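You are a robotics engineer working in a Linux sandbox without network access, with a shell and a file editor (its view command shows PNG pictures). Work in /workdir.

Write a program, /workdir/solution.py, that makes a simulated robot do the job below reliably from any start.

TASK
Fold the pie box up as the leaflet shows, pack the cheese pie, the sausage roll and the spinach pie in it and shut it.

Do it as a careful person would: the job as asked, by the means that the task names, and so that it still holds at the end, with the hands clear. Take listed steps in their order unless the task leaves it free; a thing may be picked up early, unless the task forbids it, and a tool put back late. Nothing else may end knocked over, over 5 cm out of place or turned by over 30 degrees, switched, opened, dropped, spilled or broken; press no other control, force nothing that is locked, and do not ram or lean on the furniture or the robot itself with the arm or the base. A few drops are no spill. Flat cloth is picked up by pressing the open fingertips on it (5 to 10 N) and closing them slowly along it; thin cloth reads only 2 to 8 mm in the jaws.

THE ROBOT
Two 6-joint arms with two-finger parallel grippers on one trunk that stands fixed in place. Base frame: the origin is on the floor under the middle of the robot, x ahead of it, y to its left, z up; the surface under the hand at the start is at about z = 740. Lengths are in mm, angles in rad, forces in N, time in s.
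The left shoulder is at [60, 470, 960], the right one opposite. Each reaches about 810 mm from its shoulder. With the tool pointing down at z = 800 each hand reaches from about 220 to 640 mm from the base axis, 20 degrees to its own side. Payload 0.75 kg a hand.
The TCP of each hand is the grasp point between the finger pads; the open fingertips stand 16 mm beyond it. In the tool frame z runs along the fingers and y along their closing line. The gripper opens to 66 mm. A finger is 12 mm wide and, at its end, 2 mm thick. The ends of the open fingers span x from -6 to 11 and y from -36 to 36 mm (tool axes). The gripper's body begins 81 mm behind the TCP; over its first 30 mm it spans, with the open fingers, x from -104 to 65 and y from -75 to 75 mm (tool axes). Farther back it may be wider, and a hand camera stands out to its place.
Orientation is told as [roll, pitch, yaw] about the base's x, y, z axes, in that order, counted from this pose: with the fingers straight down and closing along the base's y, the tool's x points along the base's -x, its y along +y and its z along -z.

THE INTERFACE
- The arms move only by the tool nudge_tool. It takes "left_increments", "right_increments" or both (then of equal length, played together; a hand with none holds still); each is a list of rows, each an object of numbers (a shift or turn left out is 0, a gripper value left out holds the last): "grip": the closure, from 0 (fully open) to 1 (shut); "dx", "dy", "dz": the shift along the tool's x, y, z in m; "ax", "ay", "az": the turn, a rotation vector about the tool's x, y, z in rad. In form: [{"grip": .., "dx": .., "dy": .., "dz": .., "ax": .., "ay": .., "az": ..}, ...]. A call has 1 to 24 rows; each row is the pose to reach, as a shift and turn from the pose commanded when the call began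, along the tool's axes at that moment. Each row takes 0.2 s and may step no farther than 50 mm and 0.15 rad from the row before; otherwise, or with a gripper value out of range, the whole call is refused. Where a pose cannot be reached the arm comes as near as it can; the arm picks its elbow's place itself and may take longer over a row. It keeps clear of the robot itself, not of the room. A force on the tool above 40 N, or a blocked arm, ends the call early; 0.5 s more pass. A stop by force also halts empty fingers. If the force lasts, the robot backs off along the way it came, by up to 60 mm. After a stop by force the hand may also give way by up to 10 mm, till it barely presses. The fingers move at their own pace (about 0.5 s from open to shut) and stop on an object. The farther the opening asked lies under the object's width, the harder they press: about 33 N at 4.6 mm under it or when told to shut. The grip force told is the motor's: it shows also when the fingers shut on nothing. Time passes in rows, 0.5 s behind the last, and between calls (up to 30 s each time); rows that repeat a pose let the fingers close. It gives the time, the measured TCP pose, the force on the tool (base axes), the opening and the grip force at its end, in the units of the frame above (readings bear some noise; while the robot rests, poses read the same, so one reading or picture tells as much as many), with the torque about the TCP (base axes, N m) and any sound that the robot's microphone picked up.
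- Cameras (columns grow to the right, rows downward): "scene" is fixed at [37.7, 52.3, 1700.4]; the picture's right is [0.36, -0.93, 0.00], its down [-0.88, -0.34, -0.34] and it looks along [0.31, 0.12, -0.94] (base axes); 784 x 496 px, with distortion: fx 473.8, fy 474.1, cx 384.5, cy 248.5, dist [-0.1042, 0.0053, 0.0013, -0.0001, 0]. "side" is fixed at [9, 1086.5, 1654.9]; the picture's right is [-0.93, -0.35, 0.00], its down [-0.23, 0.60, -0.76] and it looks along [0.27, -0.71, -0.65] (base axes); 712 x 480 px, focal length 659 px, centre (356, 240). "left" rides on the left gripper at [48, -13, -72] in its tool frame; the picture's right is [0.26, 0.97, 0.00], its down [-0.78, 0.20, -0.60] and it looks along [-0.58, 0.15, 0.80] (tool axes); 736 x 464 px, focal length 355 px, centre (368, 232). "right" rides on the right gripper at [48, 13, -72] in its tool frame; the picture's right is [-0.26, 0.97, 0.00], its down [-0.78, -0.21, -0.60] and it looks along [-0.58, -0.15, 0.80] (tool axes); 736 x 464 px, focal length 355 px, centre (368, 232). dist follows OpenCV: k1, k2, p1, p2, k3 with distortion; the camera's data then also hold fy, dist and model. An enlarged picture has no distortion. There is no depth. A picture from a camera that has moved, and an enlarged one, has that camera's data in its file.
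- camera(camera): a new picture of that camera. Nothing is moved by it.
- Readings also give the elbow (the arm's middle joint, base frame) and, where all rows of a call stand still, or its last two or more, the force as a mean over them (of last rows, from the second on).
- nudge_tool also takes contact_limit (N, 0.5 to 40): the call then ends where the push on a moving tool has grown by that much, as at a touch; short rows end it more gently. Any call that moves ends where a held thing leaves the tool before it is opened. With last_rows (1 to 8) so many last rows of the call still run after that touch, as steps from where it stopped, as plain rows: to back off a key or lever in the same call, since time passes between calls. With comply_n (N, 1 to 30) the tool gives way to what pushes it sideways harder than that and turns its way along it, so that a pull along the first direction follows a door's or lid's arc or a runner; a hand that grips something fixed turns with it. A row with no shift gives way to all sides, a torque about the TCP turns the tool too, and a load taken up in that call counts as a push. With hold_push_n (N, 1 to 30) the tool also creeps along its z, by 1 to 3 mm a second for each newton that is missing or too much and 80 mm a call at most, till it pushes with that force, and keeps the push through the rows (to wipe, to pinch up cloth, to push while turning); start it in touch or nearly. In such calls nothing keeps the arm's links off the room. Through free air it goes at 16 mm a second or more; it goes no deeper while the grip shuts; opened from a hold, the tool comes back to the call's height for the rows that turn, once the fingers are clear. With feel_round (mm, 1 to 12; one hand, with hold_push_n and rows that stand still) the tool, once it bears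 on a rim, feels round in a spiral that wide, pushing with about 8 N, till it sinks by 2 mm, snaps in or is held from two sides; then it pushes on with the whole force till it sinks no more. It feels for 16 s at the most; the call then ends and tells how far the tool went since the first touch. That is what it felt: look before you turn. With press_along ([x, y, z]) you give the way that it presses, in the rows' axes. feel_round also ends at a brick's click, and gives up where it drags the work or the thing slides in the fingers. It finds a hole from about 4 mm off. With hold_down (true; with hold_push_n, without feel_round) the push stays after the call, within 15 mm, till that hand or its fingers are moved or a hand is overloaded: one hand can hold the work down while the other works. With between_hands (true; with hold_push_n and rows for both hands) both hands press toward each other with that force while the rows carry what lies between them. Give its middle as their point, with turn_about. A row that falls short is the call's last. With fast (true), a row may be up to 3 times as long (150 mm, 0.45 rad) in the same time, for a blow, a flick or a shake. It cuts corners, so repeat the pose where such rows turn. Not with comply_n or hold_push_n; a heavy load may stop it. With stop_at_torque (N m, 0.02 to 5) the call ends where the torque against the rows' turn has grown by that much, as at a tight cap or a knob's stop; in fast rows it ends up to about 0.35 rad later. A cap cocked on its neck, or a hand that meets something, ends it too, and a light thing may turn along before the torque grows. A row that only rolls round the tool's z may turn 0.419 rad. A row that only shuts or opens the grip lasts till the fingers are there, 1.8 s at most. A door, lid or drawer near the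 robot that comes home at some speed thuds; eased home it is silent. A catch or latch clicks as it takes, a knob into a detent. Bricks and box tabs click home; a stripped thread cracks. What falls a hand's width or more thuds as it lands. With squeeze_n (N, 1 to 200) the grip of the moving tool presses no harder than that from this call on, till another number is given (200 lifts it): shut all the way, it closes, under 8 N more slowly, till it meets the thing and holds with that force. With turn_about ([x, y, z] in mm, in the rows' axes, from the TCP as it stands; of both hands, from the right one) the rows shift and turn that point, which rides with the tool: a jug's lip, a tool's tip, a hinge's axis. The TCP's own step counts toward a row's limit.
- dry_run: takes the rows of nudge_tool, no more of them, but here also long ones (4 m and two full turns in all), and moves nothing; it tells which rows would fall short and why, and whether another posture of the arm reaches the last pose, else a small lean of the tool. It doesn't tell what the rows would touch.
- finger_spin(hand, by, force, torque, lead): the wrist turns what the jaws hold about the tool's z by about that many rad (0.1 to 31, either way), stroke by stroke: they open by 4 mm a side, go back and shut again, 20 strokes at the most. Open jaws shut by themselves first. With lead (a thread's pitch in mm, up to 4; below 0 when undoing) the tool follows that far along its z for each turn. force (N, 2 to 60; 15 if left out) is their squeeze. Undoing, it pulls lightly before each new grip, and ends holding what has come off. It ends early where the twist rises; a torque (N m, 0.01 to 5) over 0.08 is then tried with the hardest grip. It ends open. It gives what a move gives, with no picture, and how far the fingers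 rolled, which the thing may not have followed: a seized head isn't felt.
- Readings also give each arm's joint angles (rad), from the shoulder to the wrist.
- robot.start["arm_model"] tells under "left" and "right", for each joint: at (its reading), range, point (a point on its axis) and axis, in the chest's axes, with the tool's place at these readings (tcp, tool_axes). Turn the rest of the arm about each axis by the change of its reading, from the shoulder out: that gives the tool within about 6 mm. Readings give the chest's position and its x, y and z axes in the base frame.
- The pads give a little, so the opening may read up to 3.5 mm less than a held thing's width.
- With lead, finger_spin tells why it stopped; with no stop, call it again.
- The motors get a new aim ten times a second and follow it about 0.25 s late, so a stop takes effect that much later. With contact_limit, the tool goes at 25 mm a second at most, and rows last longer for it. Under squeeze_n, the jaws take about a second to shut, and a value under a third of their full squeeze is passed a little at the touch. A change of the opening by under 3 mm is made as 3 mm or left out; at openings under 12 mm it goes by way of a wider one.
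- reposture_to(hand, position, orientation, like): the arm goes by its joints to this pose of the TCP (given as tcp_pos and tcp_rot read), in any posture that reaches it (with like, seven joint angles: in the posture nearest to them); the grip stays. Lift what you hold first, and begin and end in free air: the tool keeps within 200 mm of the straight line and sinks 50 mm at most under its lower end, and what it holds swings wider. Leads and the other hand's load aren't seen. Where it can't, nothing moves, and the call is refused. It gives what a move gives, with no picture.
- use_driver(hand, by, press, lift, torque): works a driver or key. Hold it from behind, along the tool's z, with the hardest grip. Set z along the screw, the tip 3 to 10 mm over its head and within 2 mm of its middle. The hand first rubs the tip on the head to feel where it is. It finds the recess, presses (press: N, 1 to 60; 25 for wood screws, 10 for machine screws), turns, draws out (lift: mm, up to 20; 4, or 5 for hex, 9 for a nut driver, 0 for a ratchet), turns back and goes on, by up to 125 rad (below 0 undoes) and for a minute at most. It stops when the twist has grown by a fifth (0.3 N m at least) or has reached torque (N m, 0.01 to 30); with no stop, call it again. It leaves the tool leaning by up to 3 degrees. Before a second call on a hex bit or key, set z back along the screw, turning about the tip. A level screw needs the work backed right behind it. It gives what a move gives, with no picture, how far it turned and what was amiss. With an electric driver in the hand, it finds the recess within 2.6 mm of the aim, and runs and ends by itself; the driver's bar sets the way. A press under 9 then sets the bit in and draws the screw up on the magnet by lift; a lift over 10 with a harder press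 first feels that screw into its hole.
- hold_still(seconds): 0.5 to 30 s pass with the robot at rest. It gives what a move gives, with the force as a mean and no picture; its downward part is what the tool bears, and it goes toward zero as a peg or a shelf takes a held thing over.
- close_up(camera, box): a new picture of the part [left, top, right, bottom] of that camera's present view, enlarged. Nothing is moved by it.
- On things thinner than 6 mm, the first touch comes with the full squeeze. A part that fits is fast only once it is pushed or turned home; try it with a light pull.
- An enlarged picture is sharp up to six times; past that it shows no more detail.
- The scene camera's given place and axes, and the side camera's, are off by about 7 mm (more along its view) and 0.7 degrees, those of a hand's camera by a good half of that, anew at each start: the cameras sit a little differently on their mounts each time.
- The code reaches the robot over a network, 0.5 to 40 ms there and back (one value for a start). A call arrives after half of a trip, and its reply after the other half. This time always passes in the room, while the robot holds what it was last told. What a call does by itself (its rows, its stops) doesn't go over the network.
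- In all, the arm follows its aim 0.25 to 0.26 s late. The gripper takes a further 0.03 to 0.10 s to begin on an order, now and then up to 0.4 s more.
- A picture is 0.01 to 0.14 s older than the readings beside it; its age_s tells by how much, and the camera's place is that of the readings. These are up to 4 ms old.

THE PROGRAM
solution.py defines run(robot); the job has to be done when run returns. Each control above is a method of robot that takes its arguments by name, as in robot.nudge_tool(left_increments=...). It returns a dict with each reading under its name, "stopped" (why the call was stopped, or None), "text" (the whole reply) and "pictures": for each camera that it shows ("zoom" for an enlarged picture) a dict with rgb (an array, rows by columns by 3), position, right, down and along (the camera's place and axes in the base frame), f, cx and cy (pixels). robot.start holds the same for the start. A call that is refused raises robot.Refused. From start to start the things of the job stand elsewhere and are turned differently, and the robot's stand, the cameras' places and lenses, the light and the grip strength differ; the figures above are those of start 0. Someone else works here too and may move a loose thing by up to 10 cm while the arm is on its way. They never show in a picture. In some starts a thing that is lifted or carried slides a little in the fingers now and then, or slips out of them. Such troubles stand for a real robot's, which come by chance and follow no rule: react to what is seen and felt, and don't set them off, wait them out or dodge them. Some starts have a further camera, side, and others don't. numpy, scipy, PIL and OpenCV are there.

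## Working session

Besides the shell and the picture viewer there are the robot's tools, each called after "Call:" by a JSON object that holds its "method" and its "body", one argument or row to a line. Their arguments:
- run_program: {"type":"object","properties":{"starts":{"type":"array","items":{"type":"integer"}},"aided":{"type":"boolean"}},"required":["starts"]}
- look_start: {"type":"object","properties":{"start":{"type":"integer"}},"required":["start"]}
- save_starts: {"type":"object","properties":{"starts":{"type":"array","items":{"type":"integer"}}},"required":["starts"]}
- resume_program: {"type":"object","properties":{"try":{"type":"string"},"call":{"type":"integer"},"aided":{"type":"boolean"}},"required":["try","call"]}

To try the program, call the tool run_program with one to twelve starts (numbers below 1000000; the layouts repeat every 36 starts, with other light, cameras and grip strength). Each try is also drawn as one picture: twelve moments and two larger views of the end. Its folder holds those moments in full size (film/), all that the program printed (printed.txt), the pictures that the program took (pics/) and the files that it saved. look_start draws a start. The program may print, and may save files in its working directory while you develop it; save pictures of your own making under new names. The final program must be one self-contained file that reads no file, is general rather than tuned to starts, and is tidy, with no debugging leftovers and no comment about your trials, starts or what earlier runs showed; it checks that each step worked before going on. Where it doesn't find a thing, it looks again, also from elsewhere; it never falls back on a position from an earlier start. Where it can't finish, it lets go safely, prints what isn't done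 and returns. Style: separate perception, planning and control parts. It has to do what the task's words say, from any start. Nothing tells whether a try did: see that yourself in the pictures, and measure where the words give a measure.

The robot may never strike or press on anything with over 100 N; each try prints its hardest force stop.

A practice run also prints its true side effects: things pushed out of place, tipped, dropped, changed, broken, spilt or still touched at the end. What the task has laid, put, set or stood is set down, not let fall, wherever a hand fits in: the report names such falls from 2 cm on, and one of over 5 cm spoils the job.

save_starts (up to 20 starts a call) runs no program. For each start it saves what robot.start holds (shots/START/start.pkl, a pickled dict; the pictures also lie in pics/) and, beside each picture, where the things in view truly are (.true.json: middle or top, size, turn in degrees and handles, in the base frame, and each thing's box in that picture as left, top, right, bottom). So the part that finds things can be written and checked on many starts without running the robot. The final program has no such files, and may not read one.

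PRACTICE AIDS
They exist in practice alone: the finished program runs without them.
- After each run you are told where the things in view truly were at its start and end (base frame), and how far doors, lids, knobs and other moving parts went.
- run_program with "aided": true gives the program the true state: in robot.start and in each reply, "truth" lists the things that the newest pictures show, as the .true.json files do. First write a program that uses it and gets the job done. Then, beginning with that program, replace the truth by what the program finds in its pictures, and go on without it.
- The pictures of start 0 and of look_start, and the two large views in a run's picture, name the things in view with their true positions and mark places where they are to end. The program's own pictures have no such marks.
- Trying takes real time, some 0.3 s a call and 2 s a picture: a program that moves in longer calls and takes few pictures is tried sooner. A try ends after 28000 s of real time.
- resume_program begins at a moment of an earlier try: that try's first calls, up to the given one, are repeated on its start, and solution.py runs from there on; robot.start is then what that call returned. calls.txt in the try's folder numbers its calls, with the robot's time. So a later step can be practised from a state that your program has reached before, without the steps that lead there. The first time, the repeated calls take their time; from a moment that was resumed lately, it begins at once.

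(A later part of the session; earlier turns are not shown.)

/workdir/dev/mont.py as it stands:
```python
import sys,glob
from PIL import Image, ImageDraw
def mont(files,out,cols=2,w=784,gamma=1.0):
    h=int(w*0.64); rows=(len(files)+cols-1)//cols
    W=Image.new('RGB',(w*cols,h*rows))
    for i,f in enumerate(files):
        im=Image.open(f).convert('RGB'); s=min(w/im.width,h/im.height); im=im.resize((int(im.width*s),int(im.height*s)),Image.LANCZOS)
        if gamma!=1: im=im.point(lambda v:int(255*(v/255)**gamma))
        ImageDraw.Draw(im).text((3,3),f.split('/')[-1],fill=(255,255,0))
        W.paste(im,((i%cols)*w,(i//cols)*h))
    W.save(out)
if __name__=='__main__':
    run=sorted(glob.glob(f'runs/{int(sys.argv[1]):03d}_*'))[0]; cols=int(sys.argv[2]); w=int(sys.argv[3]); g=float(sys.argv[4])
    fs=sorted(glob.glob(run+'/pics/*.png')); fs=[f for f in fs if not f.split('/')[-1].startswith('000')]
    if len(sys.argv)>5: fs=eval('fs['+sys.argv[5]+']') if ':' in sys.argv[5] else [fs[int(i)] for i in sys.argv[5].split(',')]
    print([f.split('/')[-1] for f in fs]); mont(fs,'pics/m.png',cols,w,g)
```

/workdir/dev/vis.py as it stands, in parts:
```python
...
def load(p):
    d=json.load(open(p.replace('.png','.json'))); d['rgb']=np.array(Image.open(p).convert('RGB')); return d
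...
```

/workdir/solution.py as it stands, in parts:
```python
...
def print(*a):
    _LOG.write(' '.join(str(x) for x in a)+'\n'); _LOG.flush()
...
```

View /workdir/pics/leaflet.png

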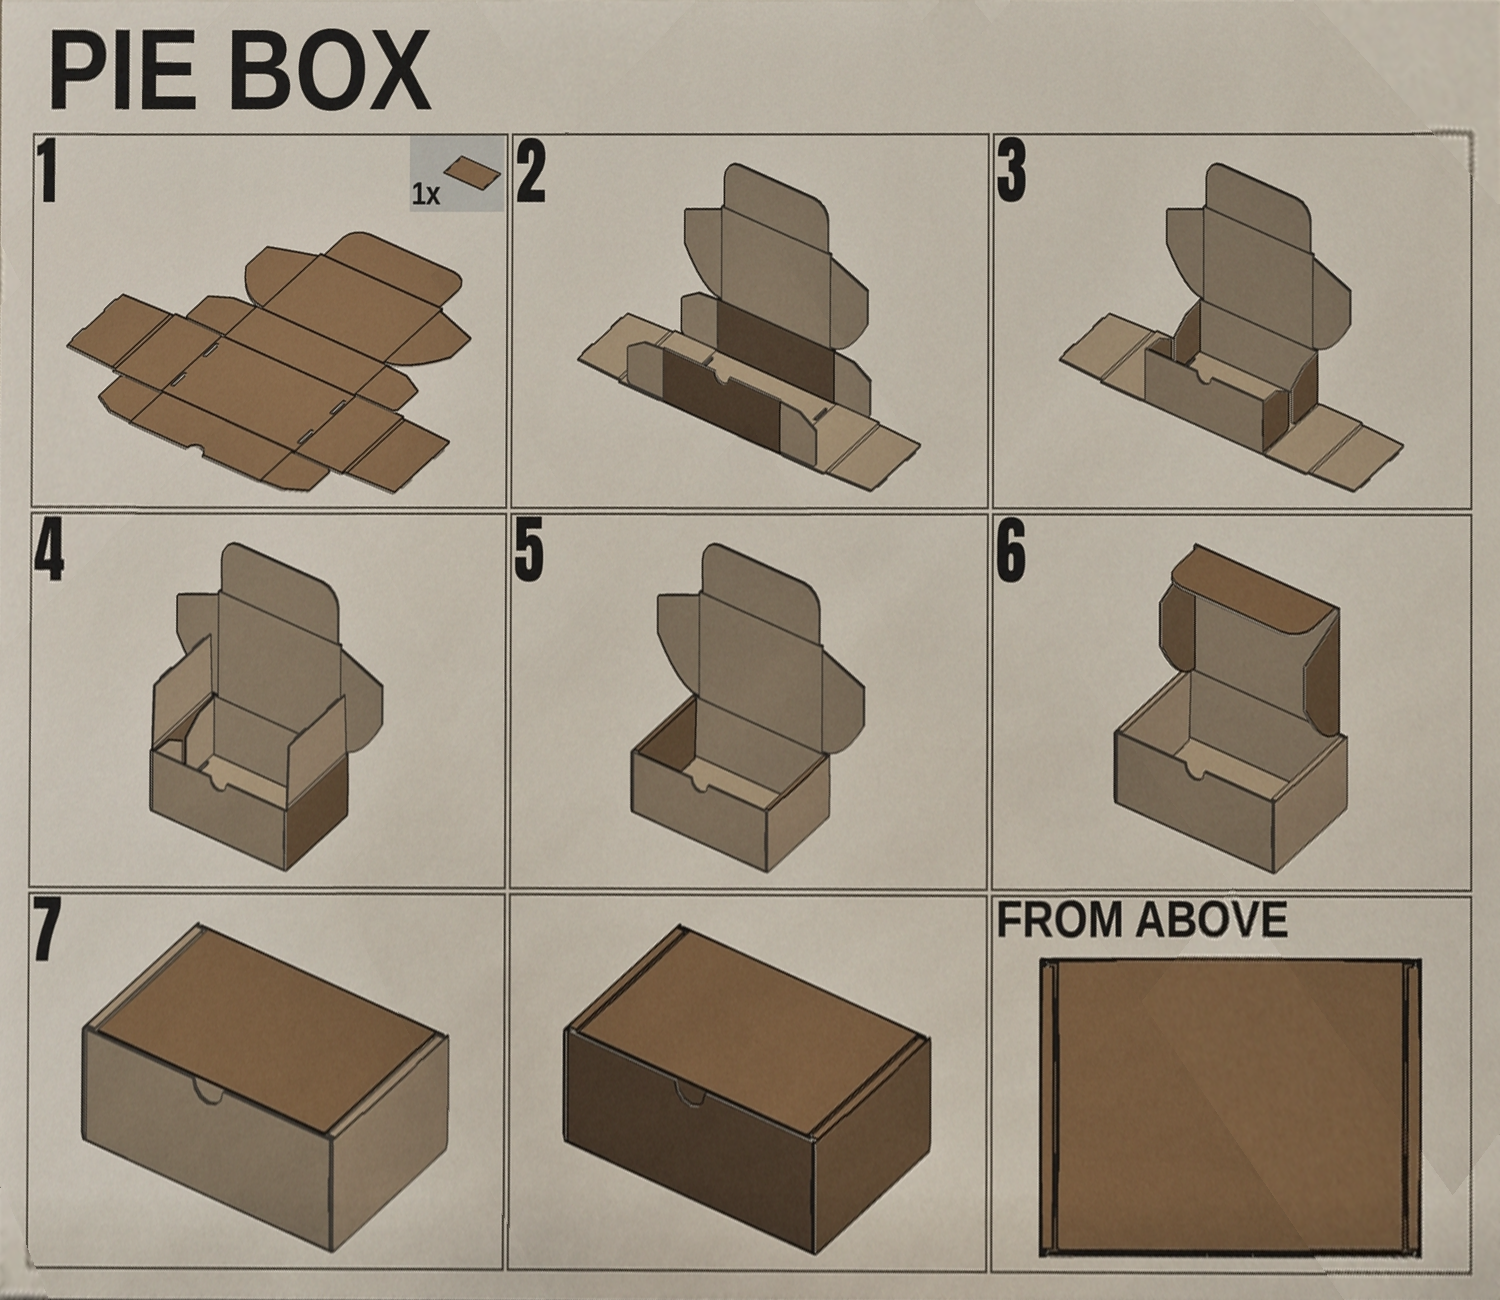

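View /workdir/pics/blank.png

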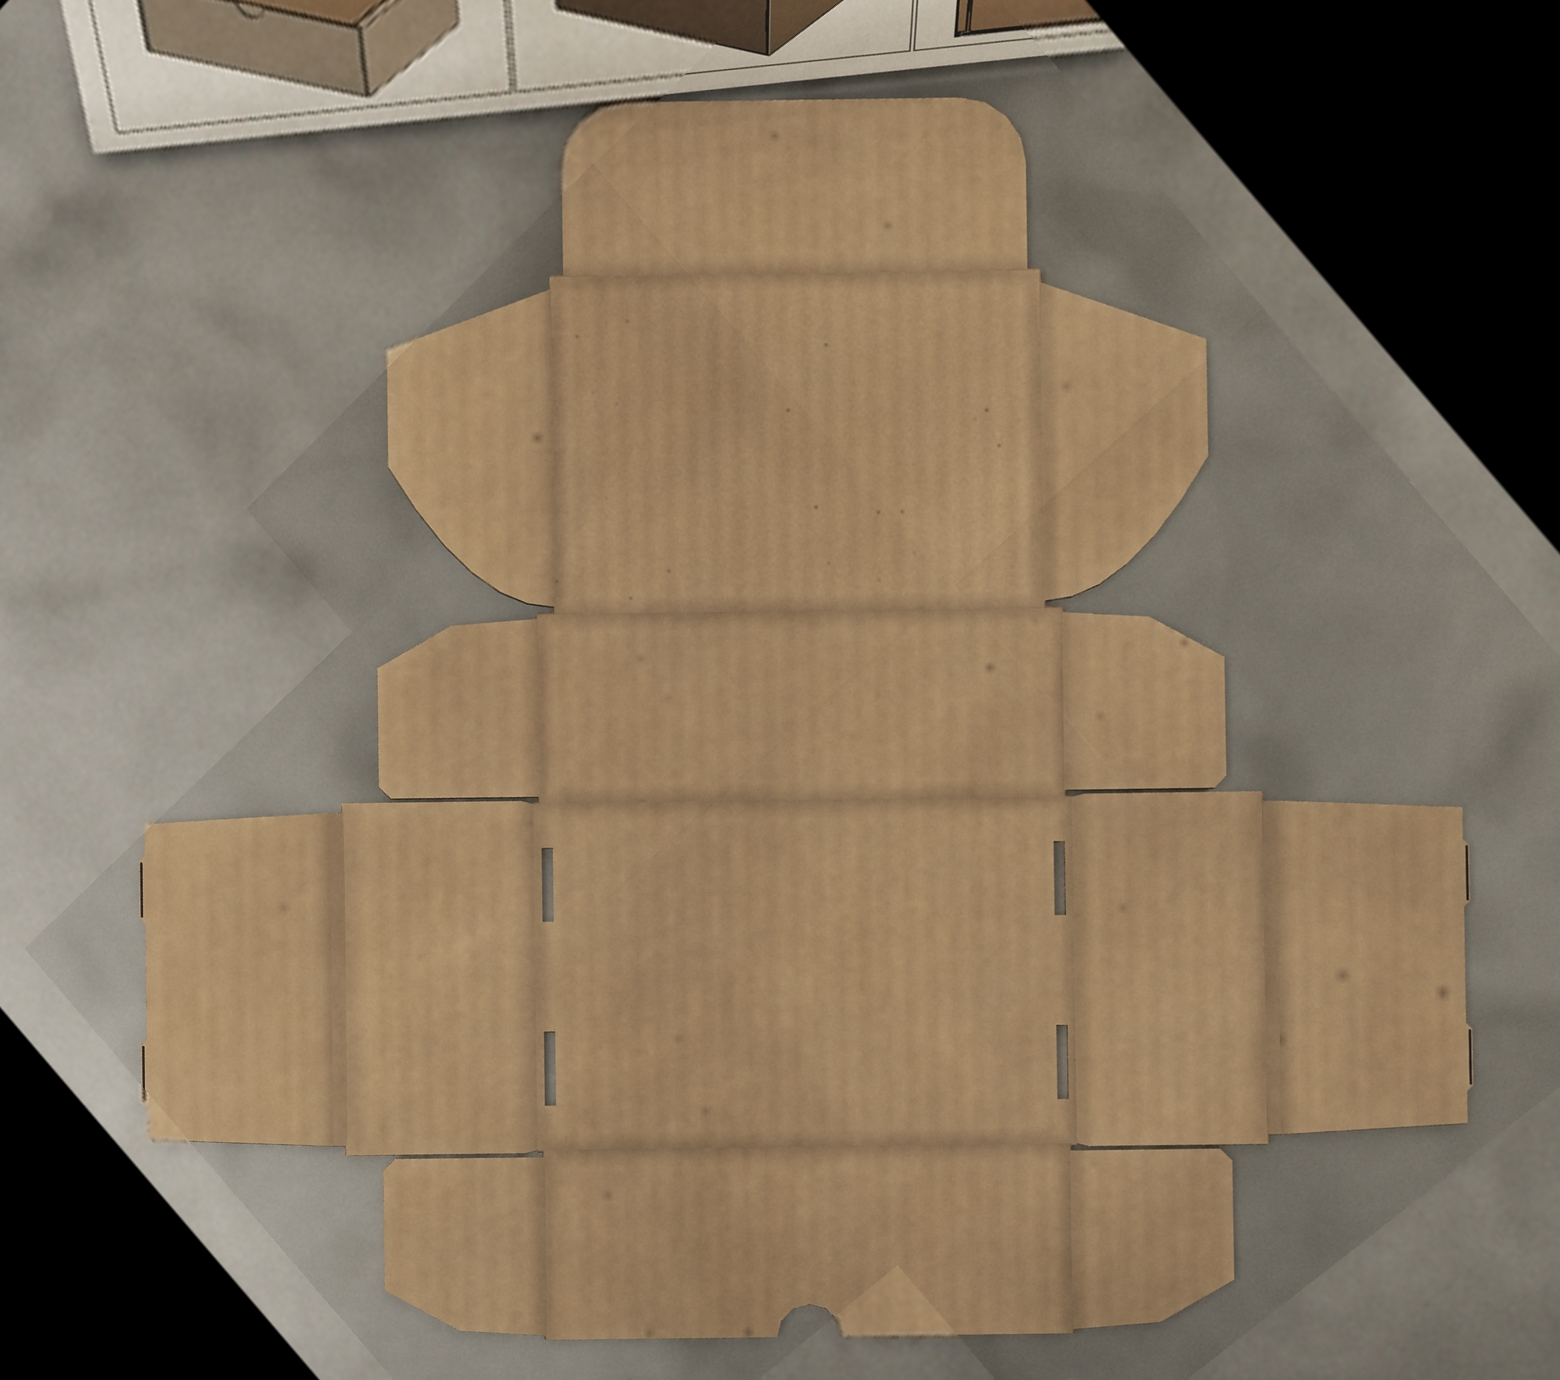

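View /workdir/start0/pics/000_scene.png

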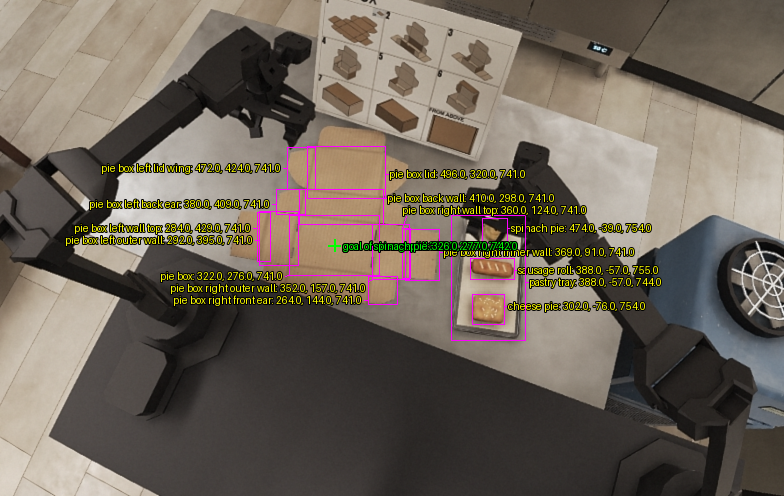

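```bash
cd /workdir; tail -60 solution.py; python3 - <<'E'
import pickle,numpy as np
st,D=pickle.load(open('runs/015_start10/D.pkl','rb'))
print(st.keys())
for tag,r,p in D[:3]+D[-6:]:
    print(tag,list(p.keys()),{k:v for k,v in list(p.values())[0].items() if k!='rgb'})
print(D[1][1])
E
ls runs/015_start10/pics | head -100
```

```text
def touch(b,h,depth=45,lim=3):
    p,R=b.cmd[h]; b.go(**{h:(p-[0,0,depth],R)},step=4,contact_limit=lim); sync(b,h)
def hold(b,h,F=15):
    touch(b,h); b.go(**{h:b.cmd[h]},minrows=6,hold_push_n=F,press_along=down(b,h),hold_down=True)
def rel(b,h,d,**kw):
    p,R=b.cmd[h]; return b.go(**{h:(p+d,R)},**kw)
class Kin:
    def __init__(s,m,chest):
        k=[0,1,3,4,5,6]
        s.at=np.array(m['at'])[k]; s.rng=np.array(m['range'])[k]; s.pt=np.array(m['point'])[k]+chest; s.ax=np.array(m['axis'])[k]
        s.ax/=np.linalg.norm(s.ax,axis=1)[:,None]
        s.tcp=np.array(m['tcp'])+chest; U,_,V=np.linalg.svd(np.array(m['tool_axes']).T); s.R=U@V
    def fk(s,q):
        R=np.eye(3); t=np.zeros(3); A=[];P=[]
        for i in range(6):
            A.append(R@s.ax[i]); P.append(R@s.pt[i]+t)
            Q=Rv(s.ax[i]*(q[i]-s.at[i])); t=t+R@(s.pt[i]-Q@s.pt[i]); R=R@Q
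        p=R@s.tcp+t; A=np.array(A); P=np.array(P)
        return p,R@s.R,np.vstack([np.cross(A,p-P).T,A.T])
    def ik(s,p,R,q):
        q=np.array(q,float)
        for _ in range(60):
            p1,R1,J=s.fk(q); e=np.r_[p-p1,200*rv(R@R1.T)]
            if np.linalg.norm(e)<0.02: break
            J[3:]*=200; d=np.linalg.solve(J.T@J+25*np.eye(6),J.T@e); q=np.clip(q+d*min(1,0.4/np.abs(d).max()),s.rng[:,0],s.rng[:,1])
        return q,np.linalg.norm(e)
def q6(r,h): return np.array(r[h+'_joint angles'])[[0,1,3,4,5,6]]
def run(robot):
    b=Bot(robot); b.cmd={h:(b.cmd[h][0],R0) for h in b.cmd}; W,B=boxframe(robot.start)
    D=[]; K={h:Kin(robot.start['arm_model'][h],np.array([0,0,960.])) for h in('left','right')}
    park={'left':([300,600,1000],R0),'right':([300,-480,1000],R0)}
    b.go(**park)
    def snap(h,cam=None):
        r=robot.camera(camera=cam or h); D.append((h,{k:v for k,v in b.last.items() if k!='pictures'},r['pictures']))
    snap('left','scene')
    rng=np.random.default_rng(0)
    for h,sg in(('left',1),('right',-1)):
        k=0
        while k<14:
            tilt=rng.uniform(0,0.9); az=-sg*np.pi/2+rng.uniform(-1.3,1.3)*(1 if h=='left' else 0.7)+sg*0.3
            z=np.array([np.sin(tilt)*np.cos(az),np.sin(tilt)*np.sin(az),-np.cos(tilt)])
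            yaw=rng.uniform(-2,2); R=frame(z,[-np.sin(yaw),np.cos(yaw),0])
            al=R@[-0.58-0.2*-0.78,0,0.8+0.12]   # upper part of the picture
            al=R@np.array([-0.3,0,0.95])
            if al[2]>-0.55: continue
            c=W(rng.uniform(-60,60),rng.uniform(0,90),0)+al/al[2]*rng.uniform(170,260)
            p=c-R@[48,0,-72]
            if p[2]<800 or p[0]<270 or p[0]>560: continue
            q,e=K[h].ik(p,R,q6(b.last,h))
            if e>1 or q[4]<0.35 or abs(q[5])>2.6 or q[2]<0.5: continue
            b.go(**{h:(p,R)},hold=2,grip={h:0}); snap(h); k+=1
        b.go(**{h:park[h]})
    # silhouettes
    cam=np.array(robot.start['pictures']['scene']['position']); P=np.array([400,-30,1150.])
    v=(P-cam)/np.linalg.norm(P-cam); z=np.array([0.5,0.8,0]); z-=v*(z@v); z/=np.linalg.norm(z)
    for R,g in((frame(z,np.cross(z,v)),0),(frame(z,np.cross(z,v)),1),(frame(z,v),1)):
        b.go(right=(P+z*50,R),hold=4,grip={'right':g})
        for half in(65,130):
            r=look(robot,'scene',P if half<100 else P-z*50,half); D.append(('sil',{k:v for k,v in b.last.items() if k!='pictures'},r['pictures']))
    pickle.dump((robot.start,D),open('D.pkl','wb'))
dict_keys(['stopped', 'text', 'time_s', 'left_tcp_pos', 'left_tcp_rot', 'left_contact_force', 'left_wrist_torque', 'left_width', 'left_finger_force', 'left_joint angles', 'left_elbow', 'right_tcp_pos', 'right_tcp_rot', 'right_contact_force', 'right_wrist_torque', 'right_width', 'right_finger_force', 'right_joint angles', 'right_elbow', 'chest position', 'chest axes', 'truth', 'pictures', 'arm_model'])
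left ['scene'] {'position': array([ 253.1,  185.1, 1738.1]), 'right': array([-0.8979, -0.4401,  0.    ]), 'down': array([-0.4222,  0.8613, -0.2828]), 'along': array([ 0.1245, -0.2539, -0.9592]), 'f': 494.3, 'cx': 384.5, 'cy': 248.5, 'fy': 494.5, 'dist': array([-1.042e-01,  5.300e-03,  1.300e-03, -1.000e-04,  0.000e+00]), 'model': 'radial', 'age_s': 0.037}
left ['left'] {'position': array([487.9, 457.9, 994.6]), 'right': array([ 0.9829, -0.0479, -0.178 ]), 'down': array([ 0.1468, -0.3807,  0.913 ]), 'along': array([-0.1116, -0.9234, -0.3672]), 'f': 354.6, 'cx': 368.0, 'cy': 232.0, 'age_s': 0.026}
left ['left'] {'position': array([268.1, 106.8, 915.8]), 'right': array([-0.2544,  0.8674, -0.4276]), 'down': array([0.4699, 0.4972, 0.7293]), 'along': array([ 0.8453, -0.0154, -0.534 ]), 'f': 354.6, 'cx': 368.0, 'cy': 232.0, 'age_s': 0.036}
sil ['zoom'] {'position': array([ 253.1,  185.1, 1738.1]), 'right': array([-0.8979, -0.4401,  0.    ]), 'down': array([-0.4222,  0.8613, -0.2828]), 'along': array([ 0.1245, -0.2539, -0.9592]), 'f': 2422.5, 'cx': 538.6, 'cy': 562.5, 'age_s': 0.05}
sil ['zoom'] {'position': array([ 253.1,  185.1, 1738.1]), 'right': array([-0.8979, -0.4401,  0.    ]), 'down': array([-0.4222,  0.8613, -0.2828]), 'along': array([ 0.1245, -0.2539, -0.9592]), 'f': 1195.4, 'cx': 381.6, 'cy': 456.2, 'age_s': 0.036}
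sil ['zoom'] {'position': array([ 253.1,  185.1, 1738.1]), 'right': array([-0.8979, -0.4401,  0.    ]), 'down': array([-0.4222,  0.8613, -0.2828]), 'along': array([ 0.1245, -0.2539, -0.9592]), 'f': 2422.5, 'cx': 538.6, 'cy': 562.5, 'age_s': 0.038}
sil ['zoom'] {'position': array([ 253.1,  185.1, 1738.1]), 'right': array([-0.8979, -0.4401,  0.    ]), 'down': array([-0.4222,  0.8613, -0.2828]), 'along': array([ 0.1245, -0.2539, -0.9592]), 'f': 1195.4, 'cx': 381.6, 'cy': 456.2, 'age_s': 0.035}
sil ['zoom'] {'position': array([ 253.1,  185.1, 1738.1]), 'right': array([-0.8979, -0.4401,  0.    ]), 'down': array([-0.4222,  0.8613, -0.2828]), 'along': array([ 0.1245, -0.2539, -0.9592]), 'f': 2422.5, 'cx': 538.6, 'cy': 562.5, 'age_s': 0.022}
sil ['zoom'] {'position': array([ 253.1,  185.1, 1738.1]), 'right': array([-0.8979, -0.4401,  0.    ]), 'down': array([-0.4222,  0.8613, -0.2828]), 'along': array([ 0.1245, -0.2539, -0.9592]), 'f': 1195.4, 'cx': 381.6, 'cy': 456.2, 'age_s': 0.042}
{'stopped': None, 'text': "time_s: 7.3\nleft_tcp_pos: [478.0, 377.5, 959.5]\nleft_tcp_rot: [-0.047, -0.572, -1.815]\nleft_contact_force: [-4.7, 0.1, -0.3]\nleft_mean force: [-3.32, 0.36, 0.05]\nleft_wrist_torque: [0.04, 0.04, 0.01]\nleft_width: 66.0\nleft_finger_force: 0.0\nleft_joint angles: [-0.023, 0.38, 0.0, 1.491, 0.536, 1.501, -1.955]\nleft_elbow: [227.2, 473.8, 1216.1]\nright_tcp_pos: [302.5, -478.3, 1001.7]\nright_tcp_rot: [0.0, 0.016, 0.002]\nright_contact_force: [2.6, 0.2, 1.4]\nright_mean force: [1.96, 0.3, 0.47]\nright_wrist_torque: [0.03, -0.06, -0.04]\nright_width: 66.0\nright_finger_force: 0.0\nright_joint angles: [-0.033, -0.354, 0.0, 2.128, 0.0, 1.384, -0.035]\nright_elbow: [11.8, -468.0, 1262.1]\nleft joints allow a turn about the tool's z of: [1.047, -4.887]\nchest position: [0.0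, 0.1, 960.1]\nchest axes: [[1.0, 0.0, 0.0], [0.0, 1.0, 0.0], [0.0, 0.0, 1.0]]", 'time_s': 7.3, 'left_tcp_pos': [478.0, 377.5, 959.5], 'left_tcp_rot': [-0.047, -0.572, -1.815], 'left_contact_force': [-4.7, 0.1, -0.3], 'left_mean force': [-3.32, 0.36, 0.05], 'left_wrist_torque': [0.04, 0.04, 0.01], 'left_width': 66.0, 'left_finger_force': 0.0, 'left_joint angles': [-0.023, 0.38, 0.0, 1.491, 0.536, 1.501, -1.955], 'left_elbow': [227.2, 473.8, 1216.1], 'right_tcp_pos': [302.5, -478.3, 1001.7], 'right_tcp_rot': [0.0, 0.016, 0.002], 'right_contact_force': [2.6, 0.2, 1.4], 'right_mean force': [1.96, 0.3, 0.47], 'right_wrist_torque': [0.03, -0.06, -0.04], 'right_width': 66.0, 'right_finger_force': 0.0, 'right_joint angles': [-0.033, -0.354, 0.0, 2.128, 0.0, 1.384, -0.035], 'right_elbow': [11.8, -468.0, 1262.1], "left joints allow a turn about the tool's z of": [1.047, -4.887], 'chest position': [0.0, 0.1, 960.1], 'chest axes': [[1.0, 0.0, 0.0], [0.0, 1.0, 0.0], [0.0, 0.0, 1.0]], 'truth': [{'name': 'pie box', 'centre': [351.0, 91.0, 741.0], 'size': [181.0, 117.0, 2.0], 'yaw': -82.0, 'tilt': 0, 'foot_top_z': [740.0, 742.0]}, {'name': 'cheese pie', 'centre': [305.0, -238.0, 754.0], 'size': [64.0, 54.0, 21.0], 'yaw': -109.0, 'tilt': 0, 'foot_top_z': [744.0, 765.0]}, {'name': 'pie box inside', 'top': [355.0, 91.0, 742.0], 'size': [142.0, 91.0], 'yaw': -82.0}, {'name': 'sausage roll', 'centre': [388.0, -267.0, 755.0], 'size': [85.0, 33.0, 22.0], 'yaw': -109.0, 'tilt': 0, 'foot_top_z': [744.0, 766.0]}, {'name': 'spinach pie', 'centre': [471.0, -296.0, 754.0], 'size': [54.0, 54.0, 20.0], 'yaw': -109.0, 'tilt': 0, 'foot_top_z': [744.0, 763.0]}, {'name': 'pie box left lid wing', 'centre': [515.0, 223.0, 741.0], 'handles': [[523.0, 248.0, 741.0]], 'moves': 'turns', 'axis': [0.99, 0.15, 0.0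], 'pivot': [516.0, 199.0, 741.0], 'now': 0.0, 'shut_open': [90.0, 0.0]}, {'name': 'pie box left back ear', 'centre': [422.0, 217.0, 741.0], 'handles': [[415.0, 237.0, 741.0]], 'moves': 'turns', 'axis': [0.99, 0.15, 0.0], 'pivot': [428.0, 191.0, 741.0], 'now': 0.0, 'shut_open': [90.0, 0.0]}, {'name': 'pie box left inner wall', 'centre': [323.0, 280.0, 741.0], 'handles': [[319.0, 303.0, 741.0]], 'moves': 'turns', 'axis': [0.99, 0.15, 0.0], 'pivot': [327.0, 248.0, 741.0], 'now': 0.0, 'shut_open': [90.0, 0.0]}, {'name': 'pie box left wall top', 'centre': [328.0, 246.0, 741.0], 'moves': 'turns', 'axis': [0.99, 0.15, 0.0], 'pivot': [328.0, 244.0, 741.0], 'now': 0.0, 'shut_open': [90.0, 0.0]}, {'name': 'pie box left outer wall', 'centre': [333.0, 212.0, 741.0], 'moves': 'turns', 'axis': [0.99, 0.15, 0.0], 'pivot': [338.0, 180.0, 741.0], 'now': -0.0, 'shut_open': [90.0, 0.0]}, {'name': 'pie box lid', 'centre': [529.0, 117.0, 741.0], 'moves': 'turns', 'axis': [0.15, -0.99, 0.0], 'pivot': [472.0, 109.0, 741.0], 'now': -0.0, 'shut_open': [90.0, 0.0]}, {'name': 'pastry tray', 'centre': [388.0, -267.0, 744.0], 'size': [140.0, 280.0, 8.0], 'yaw': -109.0, 'tilt': 0, 'foot_top_z': [740.0, 748.0]}, {'name': 'pie box back wall', 'centre': [441.0, 104.0, 741.0], 'moves': 'turns', 'axis': [0.15, -0.99, 0.0], 'pivot': [409.0, 99.0, 741.0], 'now': -0.0, 'shut_open': [90.0, 0.0]}, {'name': 'dehumidifier fan', 'centre': [530.0, -740.0, 910.0], 'moves': 'turns', 'axis': [0.0, 0.0, 1.0], 'pivot': [530.0, -740.0, 910.0], 'now': -0.0, 'shut_open': [0.0, 360.0]}, {'name': 'pie box tuck flap', 'centre': [614.0, 130.0, 741.0], 'handles': [[635.0, 133.0, 741.0]], 'moves': 'turns', 'axis': [0.15, -0.99, 0.0], 'pivot': [585.0, 126.0, 741.0], 'now': -0.0, 'shut_open': [90.0, 0.0]}, {'name': 'pie box left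 front ear', 'centre': [246.0, 191.0, 741.0], 'handles': [[247.0, 211.0, 741.0]], 'moves': 'turns', 'axis': [0.99, 0.15, 0.0], 'pivot': [248.0, 165.0, 741.0], 'now': -0.0, 'shut_open': [90.0, 0.0]}]}
000_left.json
000_left.png
000_right.json
000_right.png
000_scene.json
000_scene.png
000_side.json
000_side.png
002_scene.json
002_scene.png
004_left.json
004_left.png
007_left.json
007_left.png
009_left.json
009_left.png
012_left.json
012_left.png
014_left.json
014_left.png
016_left.json
016_left.png
019_left.json
019_left.png
021_left.json
021_left.png
024_left.json
024_left.png
026_left.json
026_left.png
029_left.json
029_left.png
031_left.json
031_left.png
035_left.json
035_left.png
038_left.json
038_left.png
042_right.json
042_right.png
044_right.json
044_right.png
047_right.json
047_right.png
050_right.json
050_right.png
053_right.json
053_right.png
055_right.json
055_right.png
057_right.json
057_right.png
060_right.json
060_right.png
062_right.json
062_right.png
064_right.json
064_right.png
067_right.json
067_right.png
069_right.json
069_right.png
071_right.json
071_right.png
073_right.json
073_right.png
077_zoom.json
077_zoom.png
078_zoom.json
078_zoom.png
080_zoom.json
080_zoom.png
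081_zoom.json
081_zoom.png
084_zoom.json
084_zoom.png
085_zoom.json
085_zoom.png
```

```bash
cd /workdir; python3 - <<'E'
import sys,glob
sys.path.insert(0,'dev')
from mont import mont
fs=sorted(glob.glob('runs/015_start10/pics/*.png'))
fs=[f for f in fs if not f.split('/')[-1].startswith('000')]
mont(fs[1:29],'pics/m.png',5,360,0.8)
mont(fs[29:],'pics/m2.png',2,700,0.5)
E
```

```text
(no output)
```

View /workdir/pics/m.png

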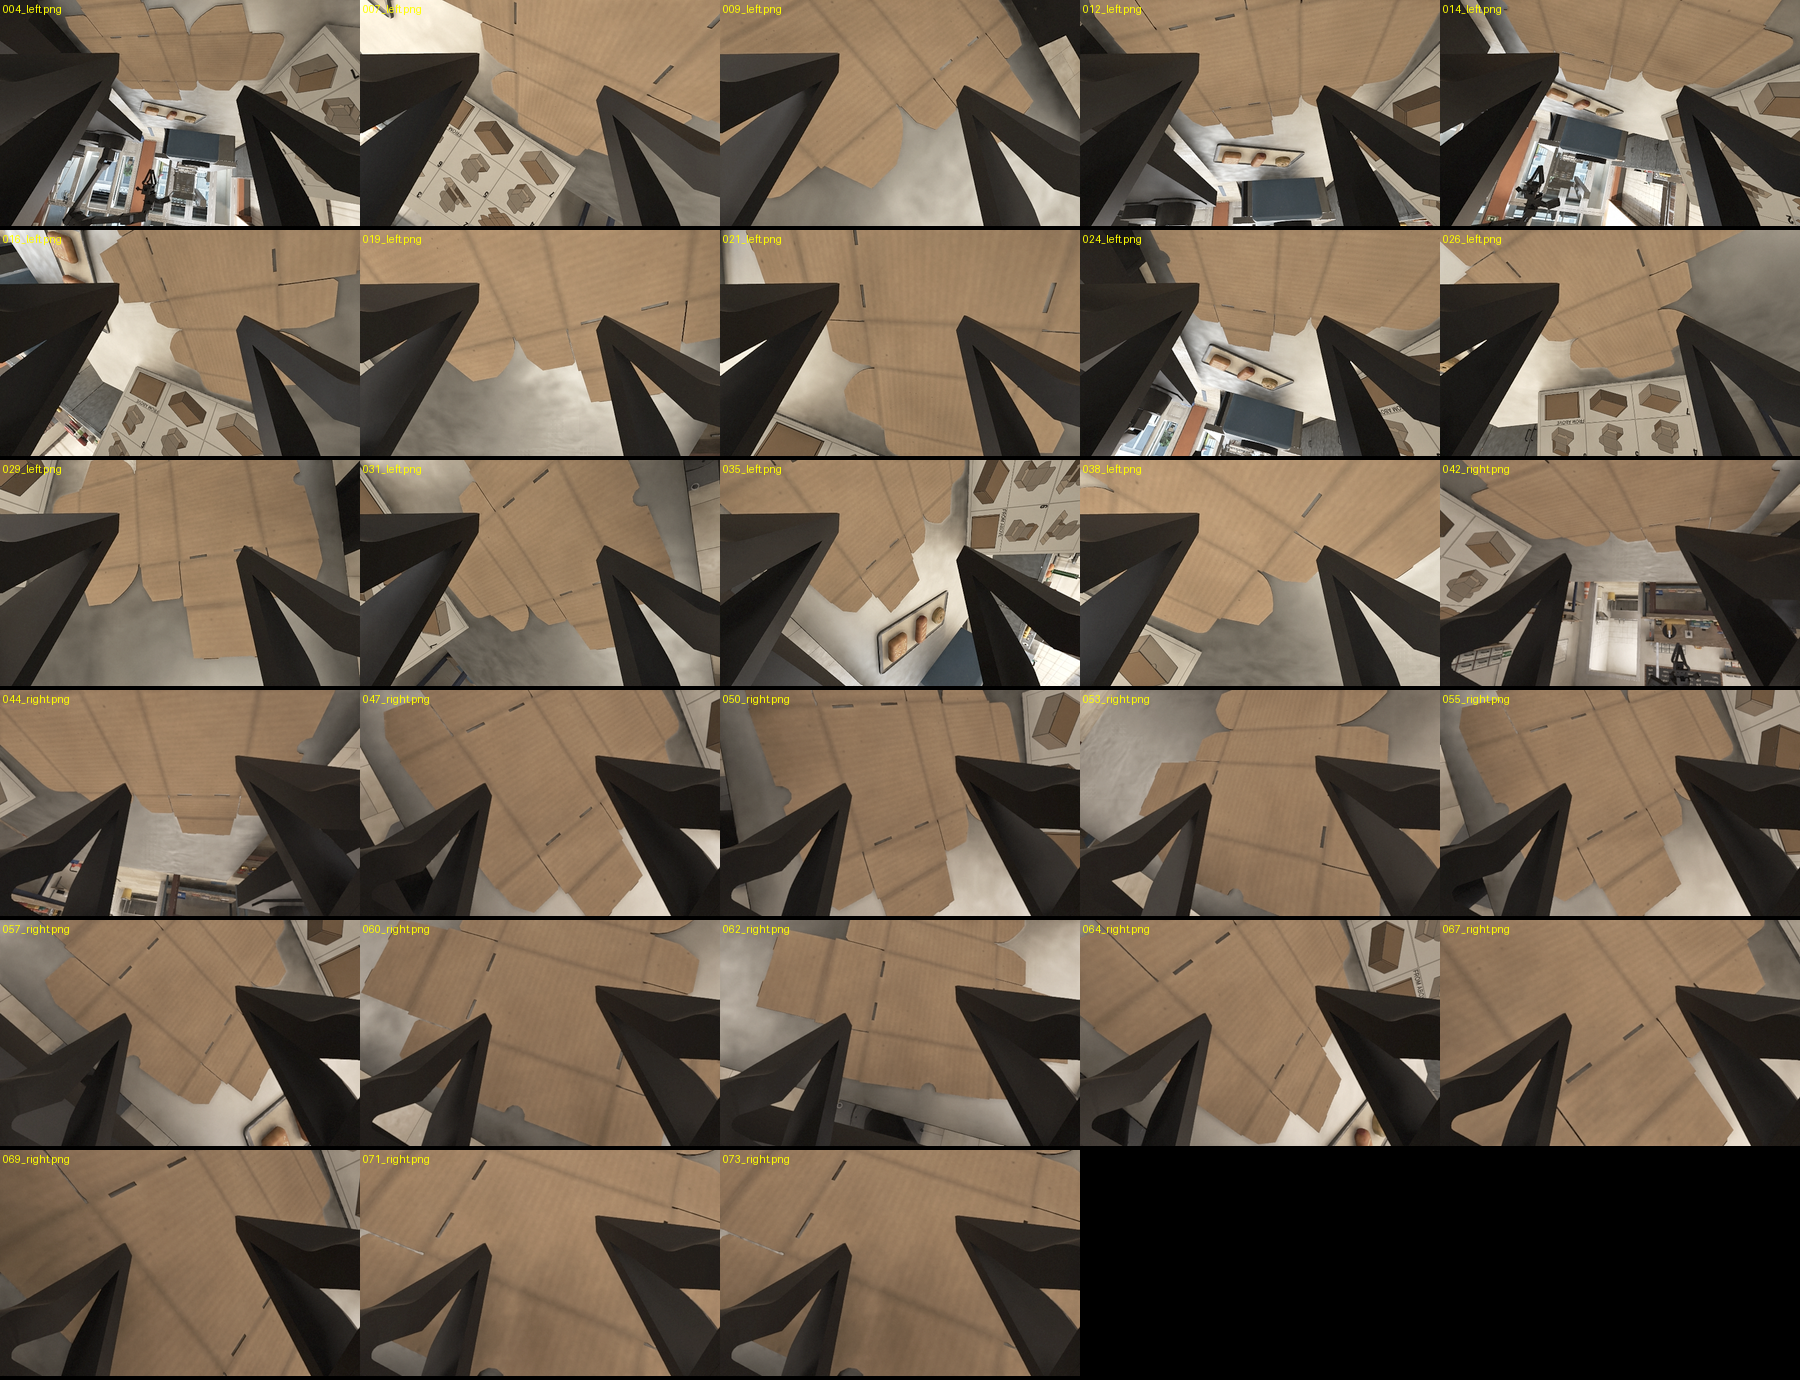

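View /workdir/pics/m2.png

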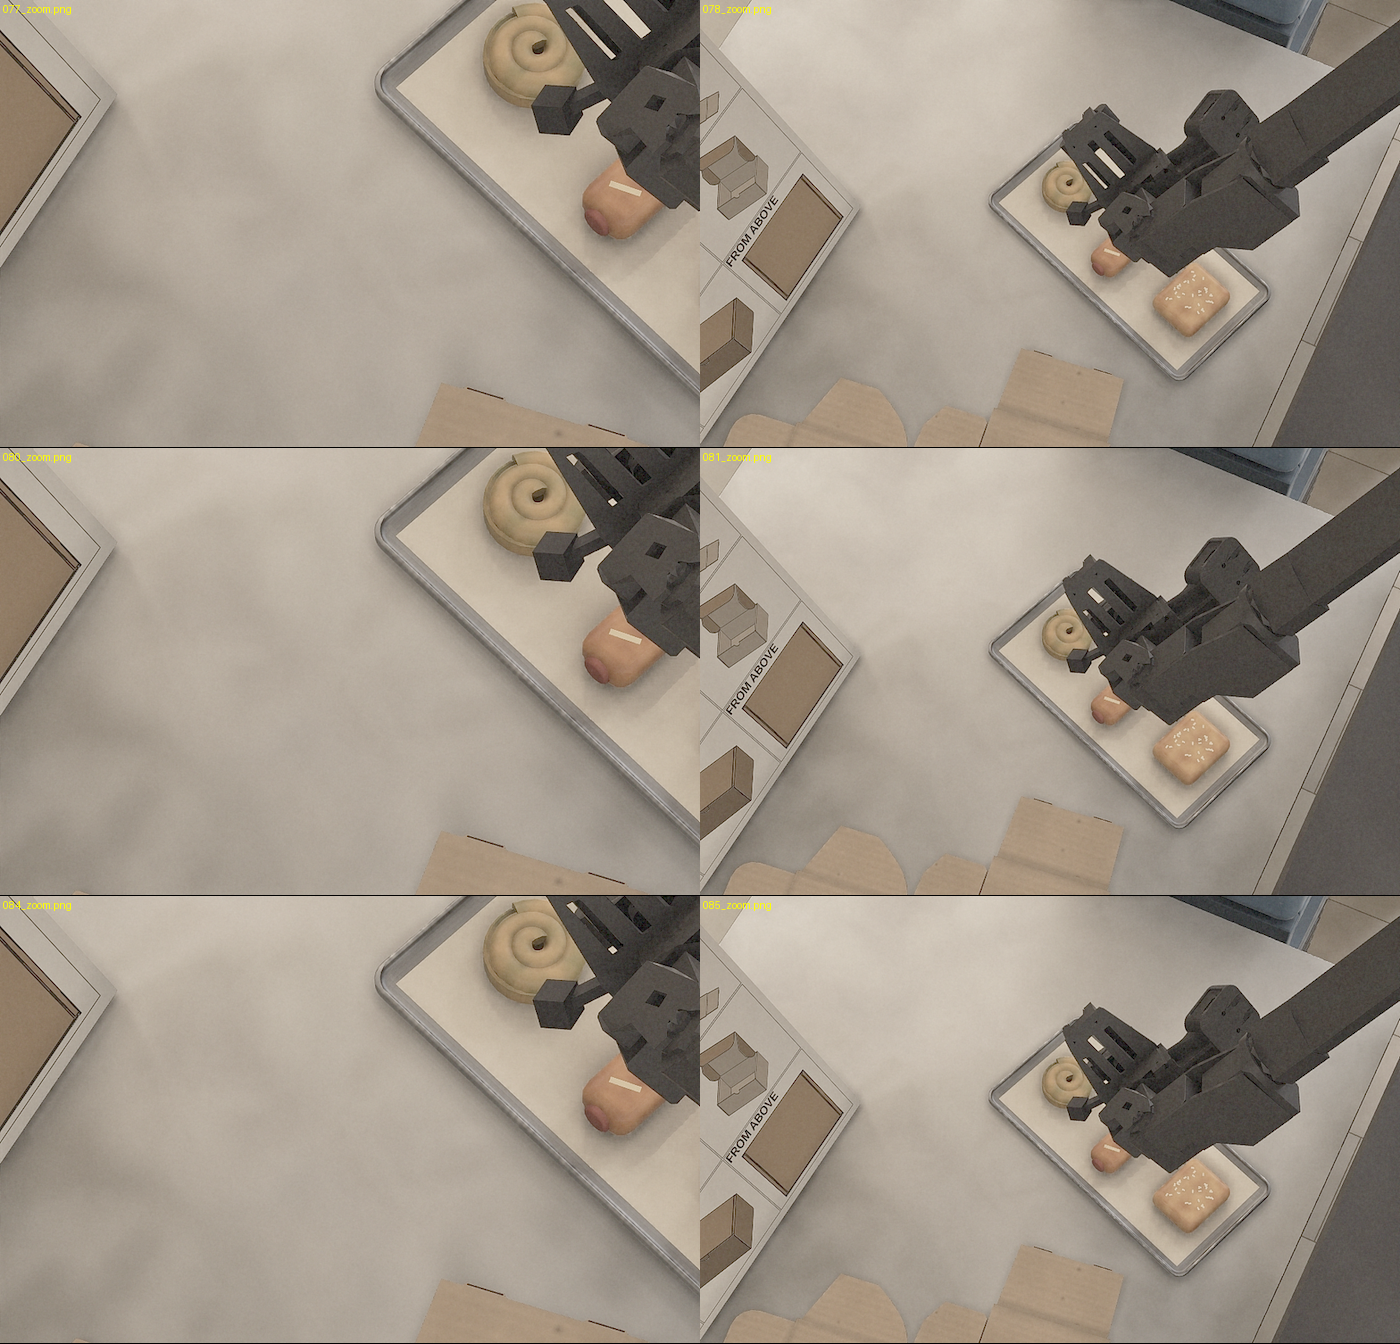

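```bash
cd /workdir; cat runs/015_start10/log.txt | cut -c1-300; cat runs/015_start10/printed.txt | tail -20 | cut -c1-400; python3 - <<'E'
import pickle,numpy as np
st,D=pickle.load(open('runs/015_start10/D.pkl','rb'))
for tag,r,p in D[-12:]:
    print(tag,r['right_tcp_pos'],r['right_joint angles'],r['right_contact_force'],r['stopped'],[t['centre'] for t in r['truth'] if t['name']=='pie box'])
print(D[-1][1]['text'])
E
```

```text
right [269.9, 142.3, 872.0] [1.459, 1.21, 0.0, 0.361, -0.794, 1.419, -2.257] [-0.5, -6.5, 0.7] None [[351.0, 91.0, 741.0]]
right [284.5, 100.0, 848.2] [1.431, 0.867, 0.0, 1.169, -1.037, 0.986, -2.52] [0.9, 7.4, -2.1] None [[351.0, 91.0, 741.0]]
right [371.7, 9.5, 810.4] [1.051, 0.635, 0.0, 1.799, -2.349, 0.23, -1.215] [3.0, 3.9, -3.7] None [[351.0, 91.0, 741.0]]
right [303.7, 101.6, 790.5] [1.349, 0.883, 0.0, 1.365, -1.309, 0.618, -2.215] [-1.2, -5.5, 1.7] None [[351.0, 91.0, 741.0]]
right [318.6, 75.6, 784.0] [1.328, 0.866, 0.0, 1.461, -1.456, 0.648, -1.421] [2.7, 5.7, -4.0] None [[351.0, 91.0, 741.0]]
right [318.6, 75.4, 784.1] [1.328, 0.864, 0.0, 1.463, -1.457, 0.648, -1.415] [2.6, 6.1, -4.2] None [[351.0, 91.0, 741.0]]
sil [425.1, -305.3, 856.1] [0.81, 0.492, 0.0, 1.871, -0.929, 1.232, -3.051] [2.4, 1.7, -1.8] None [[351.0, 91.0, 741.0]]
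sil [425.1, -305.3, 856.1] [0.81, 0.492, 0.0, 1.871, -0.929, 1.232, -3.051] [2.4, 1.7, -1.8] None [[351.0, 91.0, 741.0]]
sil [425.0, -306.1, 856.4] [0.81, 0.492, 0.0, 1.871, -0.93, 1.236, -3.051] [1.2, 1.3, -1.8] None [[351.0, 91.0, 741.0]]
sil [425.0, -306.1, 856.4] [0.81, 0.492, 0.0, 1.871, -0.93, 1.236, -3.051] [1.2, 1.3, -1.8] None [[351.0, 91.0, 741.0]]
sil [425.2, -306.4, 856.5] [0.81, 0.492, 0.0, 1.873, -0.932, 1.236, -3.051] [2.6, 3.5, -1.5] None [[351.0, 91.0, 741.0]]
sil [425.2, -306.4, 856.5] [0.81, 0.492, 0.0, 1.873, -0.932, 1.236, -3.051] [2.6, 3.5, -1.5] None [[351.0, 91.0, 741.0]]
time_s: 96.8
left_tcp_pos: [301.1, 598.1, 1006.3]
left_tcp_rot: [-0.007, 0.012, 0.0]
left_contact_force: [-0.1, -1.2, 0.1]
left_wrist_torque: [0.0, 0.0, 0.03]
left_width: 66.0
left_finger_force: 0.0
left_joint angles: [-0.489, -0.255, 0.0, 2.025, 0.0, 1.388, -0.49]
left_elbow: [44.0, 462.0, 1265.1]
right_tcp_pos: [425.2, -306.4, 856.5]
right_tcp_rot: [0.77, -0.503, -2.093]
right_contact_force: [2.6, 3.5, -1.5]
right_wrist_torque: [-0.02, 0.01, -0.06]
right_width: 0.0
right_finger_force: 22.3
right_joint angles: [0.81, 0.492, 0.0, 1.873, -0.932, 1.236, -3.051]
right_elbow: [194.1, -328.9, 1196.1]
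right hand out of reach, approached as far as the arm can: row 1 (row 1: joint 6 at its end (1 is at the shoulder); short by 2.0 mm and 0.122 rad)
right joints allow a turn about the tool's z of: [6.109, 0.0]
chest position: [0.0, 0.1, 960.1]
chest axes: [[1.0, 0.0, 0.0], [0.0, 1.0, 0.0], [0.0, 0.0, 1.0]]
```

```bash
cd /workdir; python3 - <<'E'
import cv2,numpy as np
im=cv2.imread('pics/blank.png').astype(float)
im=cv2.GaussianBlur(im,(0,0),1.0)
c=(im[...,2]-im[...,0])/(im.sum(2)+1)
m=(c>0.09).astype(np.uint8); m[:95]=0
n,l,s,_=cv2.connectedComponentsWithStats(m); k=1+np.argmax(s[1:,4]); m=(l==k).astype(np.uint8)
cs,h=cv2.findContours(m,cv2.RETR_CCOMP,cv2.CHAIN_APPROX_NONE)
cs=sorted(cs,key=lambda c:-len(c))
slots=[cv2.minAreaRect(c) for c in cs[1:8]]
sl=[s for s in slots if 60<max(s[1])<85 and min(s[1])>8]
C=np.mean([s[0] for s in sl],0); print(C,len(sl))
P=np.array([s[0] for s in sl])-C
R_=P[P[:,0]>0].mean(0)-P[P[:,0]<0].mean(0); a=np.arctan2(R_[1],R_[0]); print(np.degrees(a))
T=lambda p:(np.array(p)-C)@np.array([[np.cos(a),np.sin(a)],[np.sin(a),-np.cos(a)]])/2.966
for s in sl: print(T(s[0]).round(1),np.array(s[1])/2.966)
ap=cv2.approxPolyDP(cs[0],1.3,True)[:,0]
print(T(ap).round(1).tolist())
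E
python3 - <<'E'
import json,glob,numpy as np,collections
A=collections.defaultdict(list)
for f in glob.glob('/workdir/shots/*/pics/*.true.json'):
    T=json.load(open(f)); T=T if isinstance(T,list) else T.get('things',T)
    try: b=[t for t in T if t['name']=='pie box'][0]
    except Exception as e: continue
    a=np.radians(b['yaw']); M=np.array([[np.cos(a),np.sin(a)],[-np.sin(a),np.cos(a)]])
    for t in T:
        if 'pivot' in t and t['name'].startswith('pie box'):
            A[t['name']].append(np.r_[M@(np.array(t['pivot'][:2])-b['centre'][:2]),M@(np.array(t['centre'][:2])-b['centre'][:2])])
for k,v in sorted(A.items()): print(k,len(v),np.mean(v,0).round(1))
E
```

```text
[804.62498474 973.375     ] 4
-0.754951891533738
[-86.4 -30.9] [ 3.70869858 24.61227242]
[-86.3  30.9] [ 3.70869794 24.27511286]
[ 86.4 -31. ] [ 3.37154417 24.275118  ]
[86.3 31. ] [ 3.03438975 24.275118  ]
[[64.7, 293.3], [56.3, 295.1], [-9.5, 294.6], [-44.5, 295.1], [-44.9, 296.1], [-48.9, 296.1], [-64.8, 294.7], [-67.5, 293.7], [-76.0, 283.7], [-79.2, 275.0], [-78.7, 237.5], [-79.4, 236.9], [-82.4, 236.9], [-83.4, 235.6], [-83.5, 232.5], [-85.2, 231.2], [-136.3, 213.0], [-138.0, 210.3], [-138.4, 208.3], [-138.2, 172.2], [-129.3, 157.9], [-122.0, 148.4], [-111.4, 137.1], [-103.7, 131.3], [-98.7, 128.5], [-92.0, 125.8], [-84.2, 124.6], [-83.6, 123.6], [-84.2, 123.0], [-87.6, 123.0], [-89.7, 121.0], [-117.7, 119.0], [-142.5, 105.2], [-143.0, 65.1], [-138.7, 60.3], [-139.0, 60.0], [-154.9, 59.5], [-155.6, 58.8], [-155.6, 56.8], [-156.6, 56.1], [-220.4, 53.3], [-221.7, 51.3], [-222.2, 42.5], [-223.6, 41.2], [-223.8, 22.0], [-221.8, 18.6], [-222.0, -18.5], [-223.7, -20.9], [-223.6, -39.7], [-222.3, -41.5], [-221.3, -44.5], [-222.0, -47.2], [-221.4, -52.3], [-220.4, -52.9], [-211.3, -53.1], [-206.9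, -53.8], [-162.5, -56.1], [-157.4, -55.8], [-155.7, -56.8], [-155.7, -58.5], [-155.1, -59.2], [-137.2, -59.4], [-137.2, -60.4], [-139.3, -60.8], [-143.0, -64.8], [-142.9, -104.5], [-118.1, -118.7], [-89.8, -120.8], [-88.8, -122.1], [-11.6, -122.5], [-10.6, -121.5], [-9.2, -116.8], [-5.1, -112.8], [-0.7, -111.5], [5.4, -112.9], [8.0, -115.6], [10.7, -121.7], [12.7, -122.8], [27.8, -123.3], [30.5, -122.7], [49.4, -123.3], [50.4, -122.6], [82.1, -122.7], [88.5, -122.4], [90.6, -120.8], [117.9, -119.1], [142.7, -105.6], [143.4, -104.6], [143.3, -64.5], [139.3, -60.4], [139.6, -59.7], [155.1, -59.6], [155.8, -58.9], [155.8, -57.2], [158.2, -56.2], [222.3, -53.4], [223.0, -52.7], [222.8, -42.9], [224.5, -40.6], [224.4, -21.0], [222.8, -19.0], [222.6, 19.1], [224.3, 21.4], [224.2, 40.3], [222.6, 42.7], [222.4, 52.8], [221.7, 53.5], [156.3, 56.4], [155.3, 59.1], [154.0, 59.8], [137.5, 59.7], [137.1, 60.0], [139.2, 61.0], [142.9, 65.0], [142.8, 104.8], [117.7, 119.0], [90.4, 120.7], [87.7, 123.1], [83.4, 123.4], [83.7, 124.5], [91.5, 125.7], [101.3, 130.0], [111.9, 137.9], [119.7, 145.9], [127.3, 155.6], [137.9, 172.0], [138.5, 186.8], [138.1, 211.7], [136.5, 213.1], [84.1, 231.7], [83.1, 232.7], [82.8, 236.1], [81.5, 237.1], [78.4, 237.5], [78.6, 270.9], [76.7, 281.3], [71.0, 289.2]]
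pie box back wall 80 [ 0.1 58.5 -0.1 90.7]
pie box front wall 68 [  0.2 -58.5   0.2 -90.2]
pie box left back ear 60 [ -88.4   91.  -114.3   88.9]
pie box left front ear 52 [ -88.2  -91.1 -114.2  -89.1]
pie box left inner wall 12 [-159.4   -1.  -190.6   -0.9]
pie box left lid wing 12 [ -83.   178.5 -106.9  181.2]
pie box left outer wall 72 [-9.060e+01 -0.000e+00 -1.227e+02 -1.000e-01]
pie box left wall top 36 [-154.7   -0.6 -157.2   -0.5]
pie box lid 40 [-1.000e-01  1.227e+02  1.000e-01  1.799e+02]
pie box right back ear 72 [ 88.3  91.2 114.5  89.2]
pie box right front ear 68 [ 88.7 -90.8 114.6 -88.5]
pie box right inner wall 60 [159.6   0.3 191.2   0.5]
pie box right lid wing 32 [ 82.6 179.1 106.8 181.3]
pie box right outer wall 76 [ 91.    0.2 123.1   0.4]
pie box right wall top 72 [155.    0.5 157.4   0.4]
```

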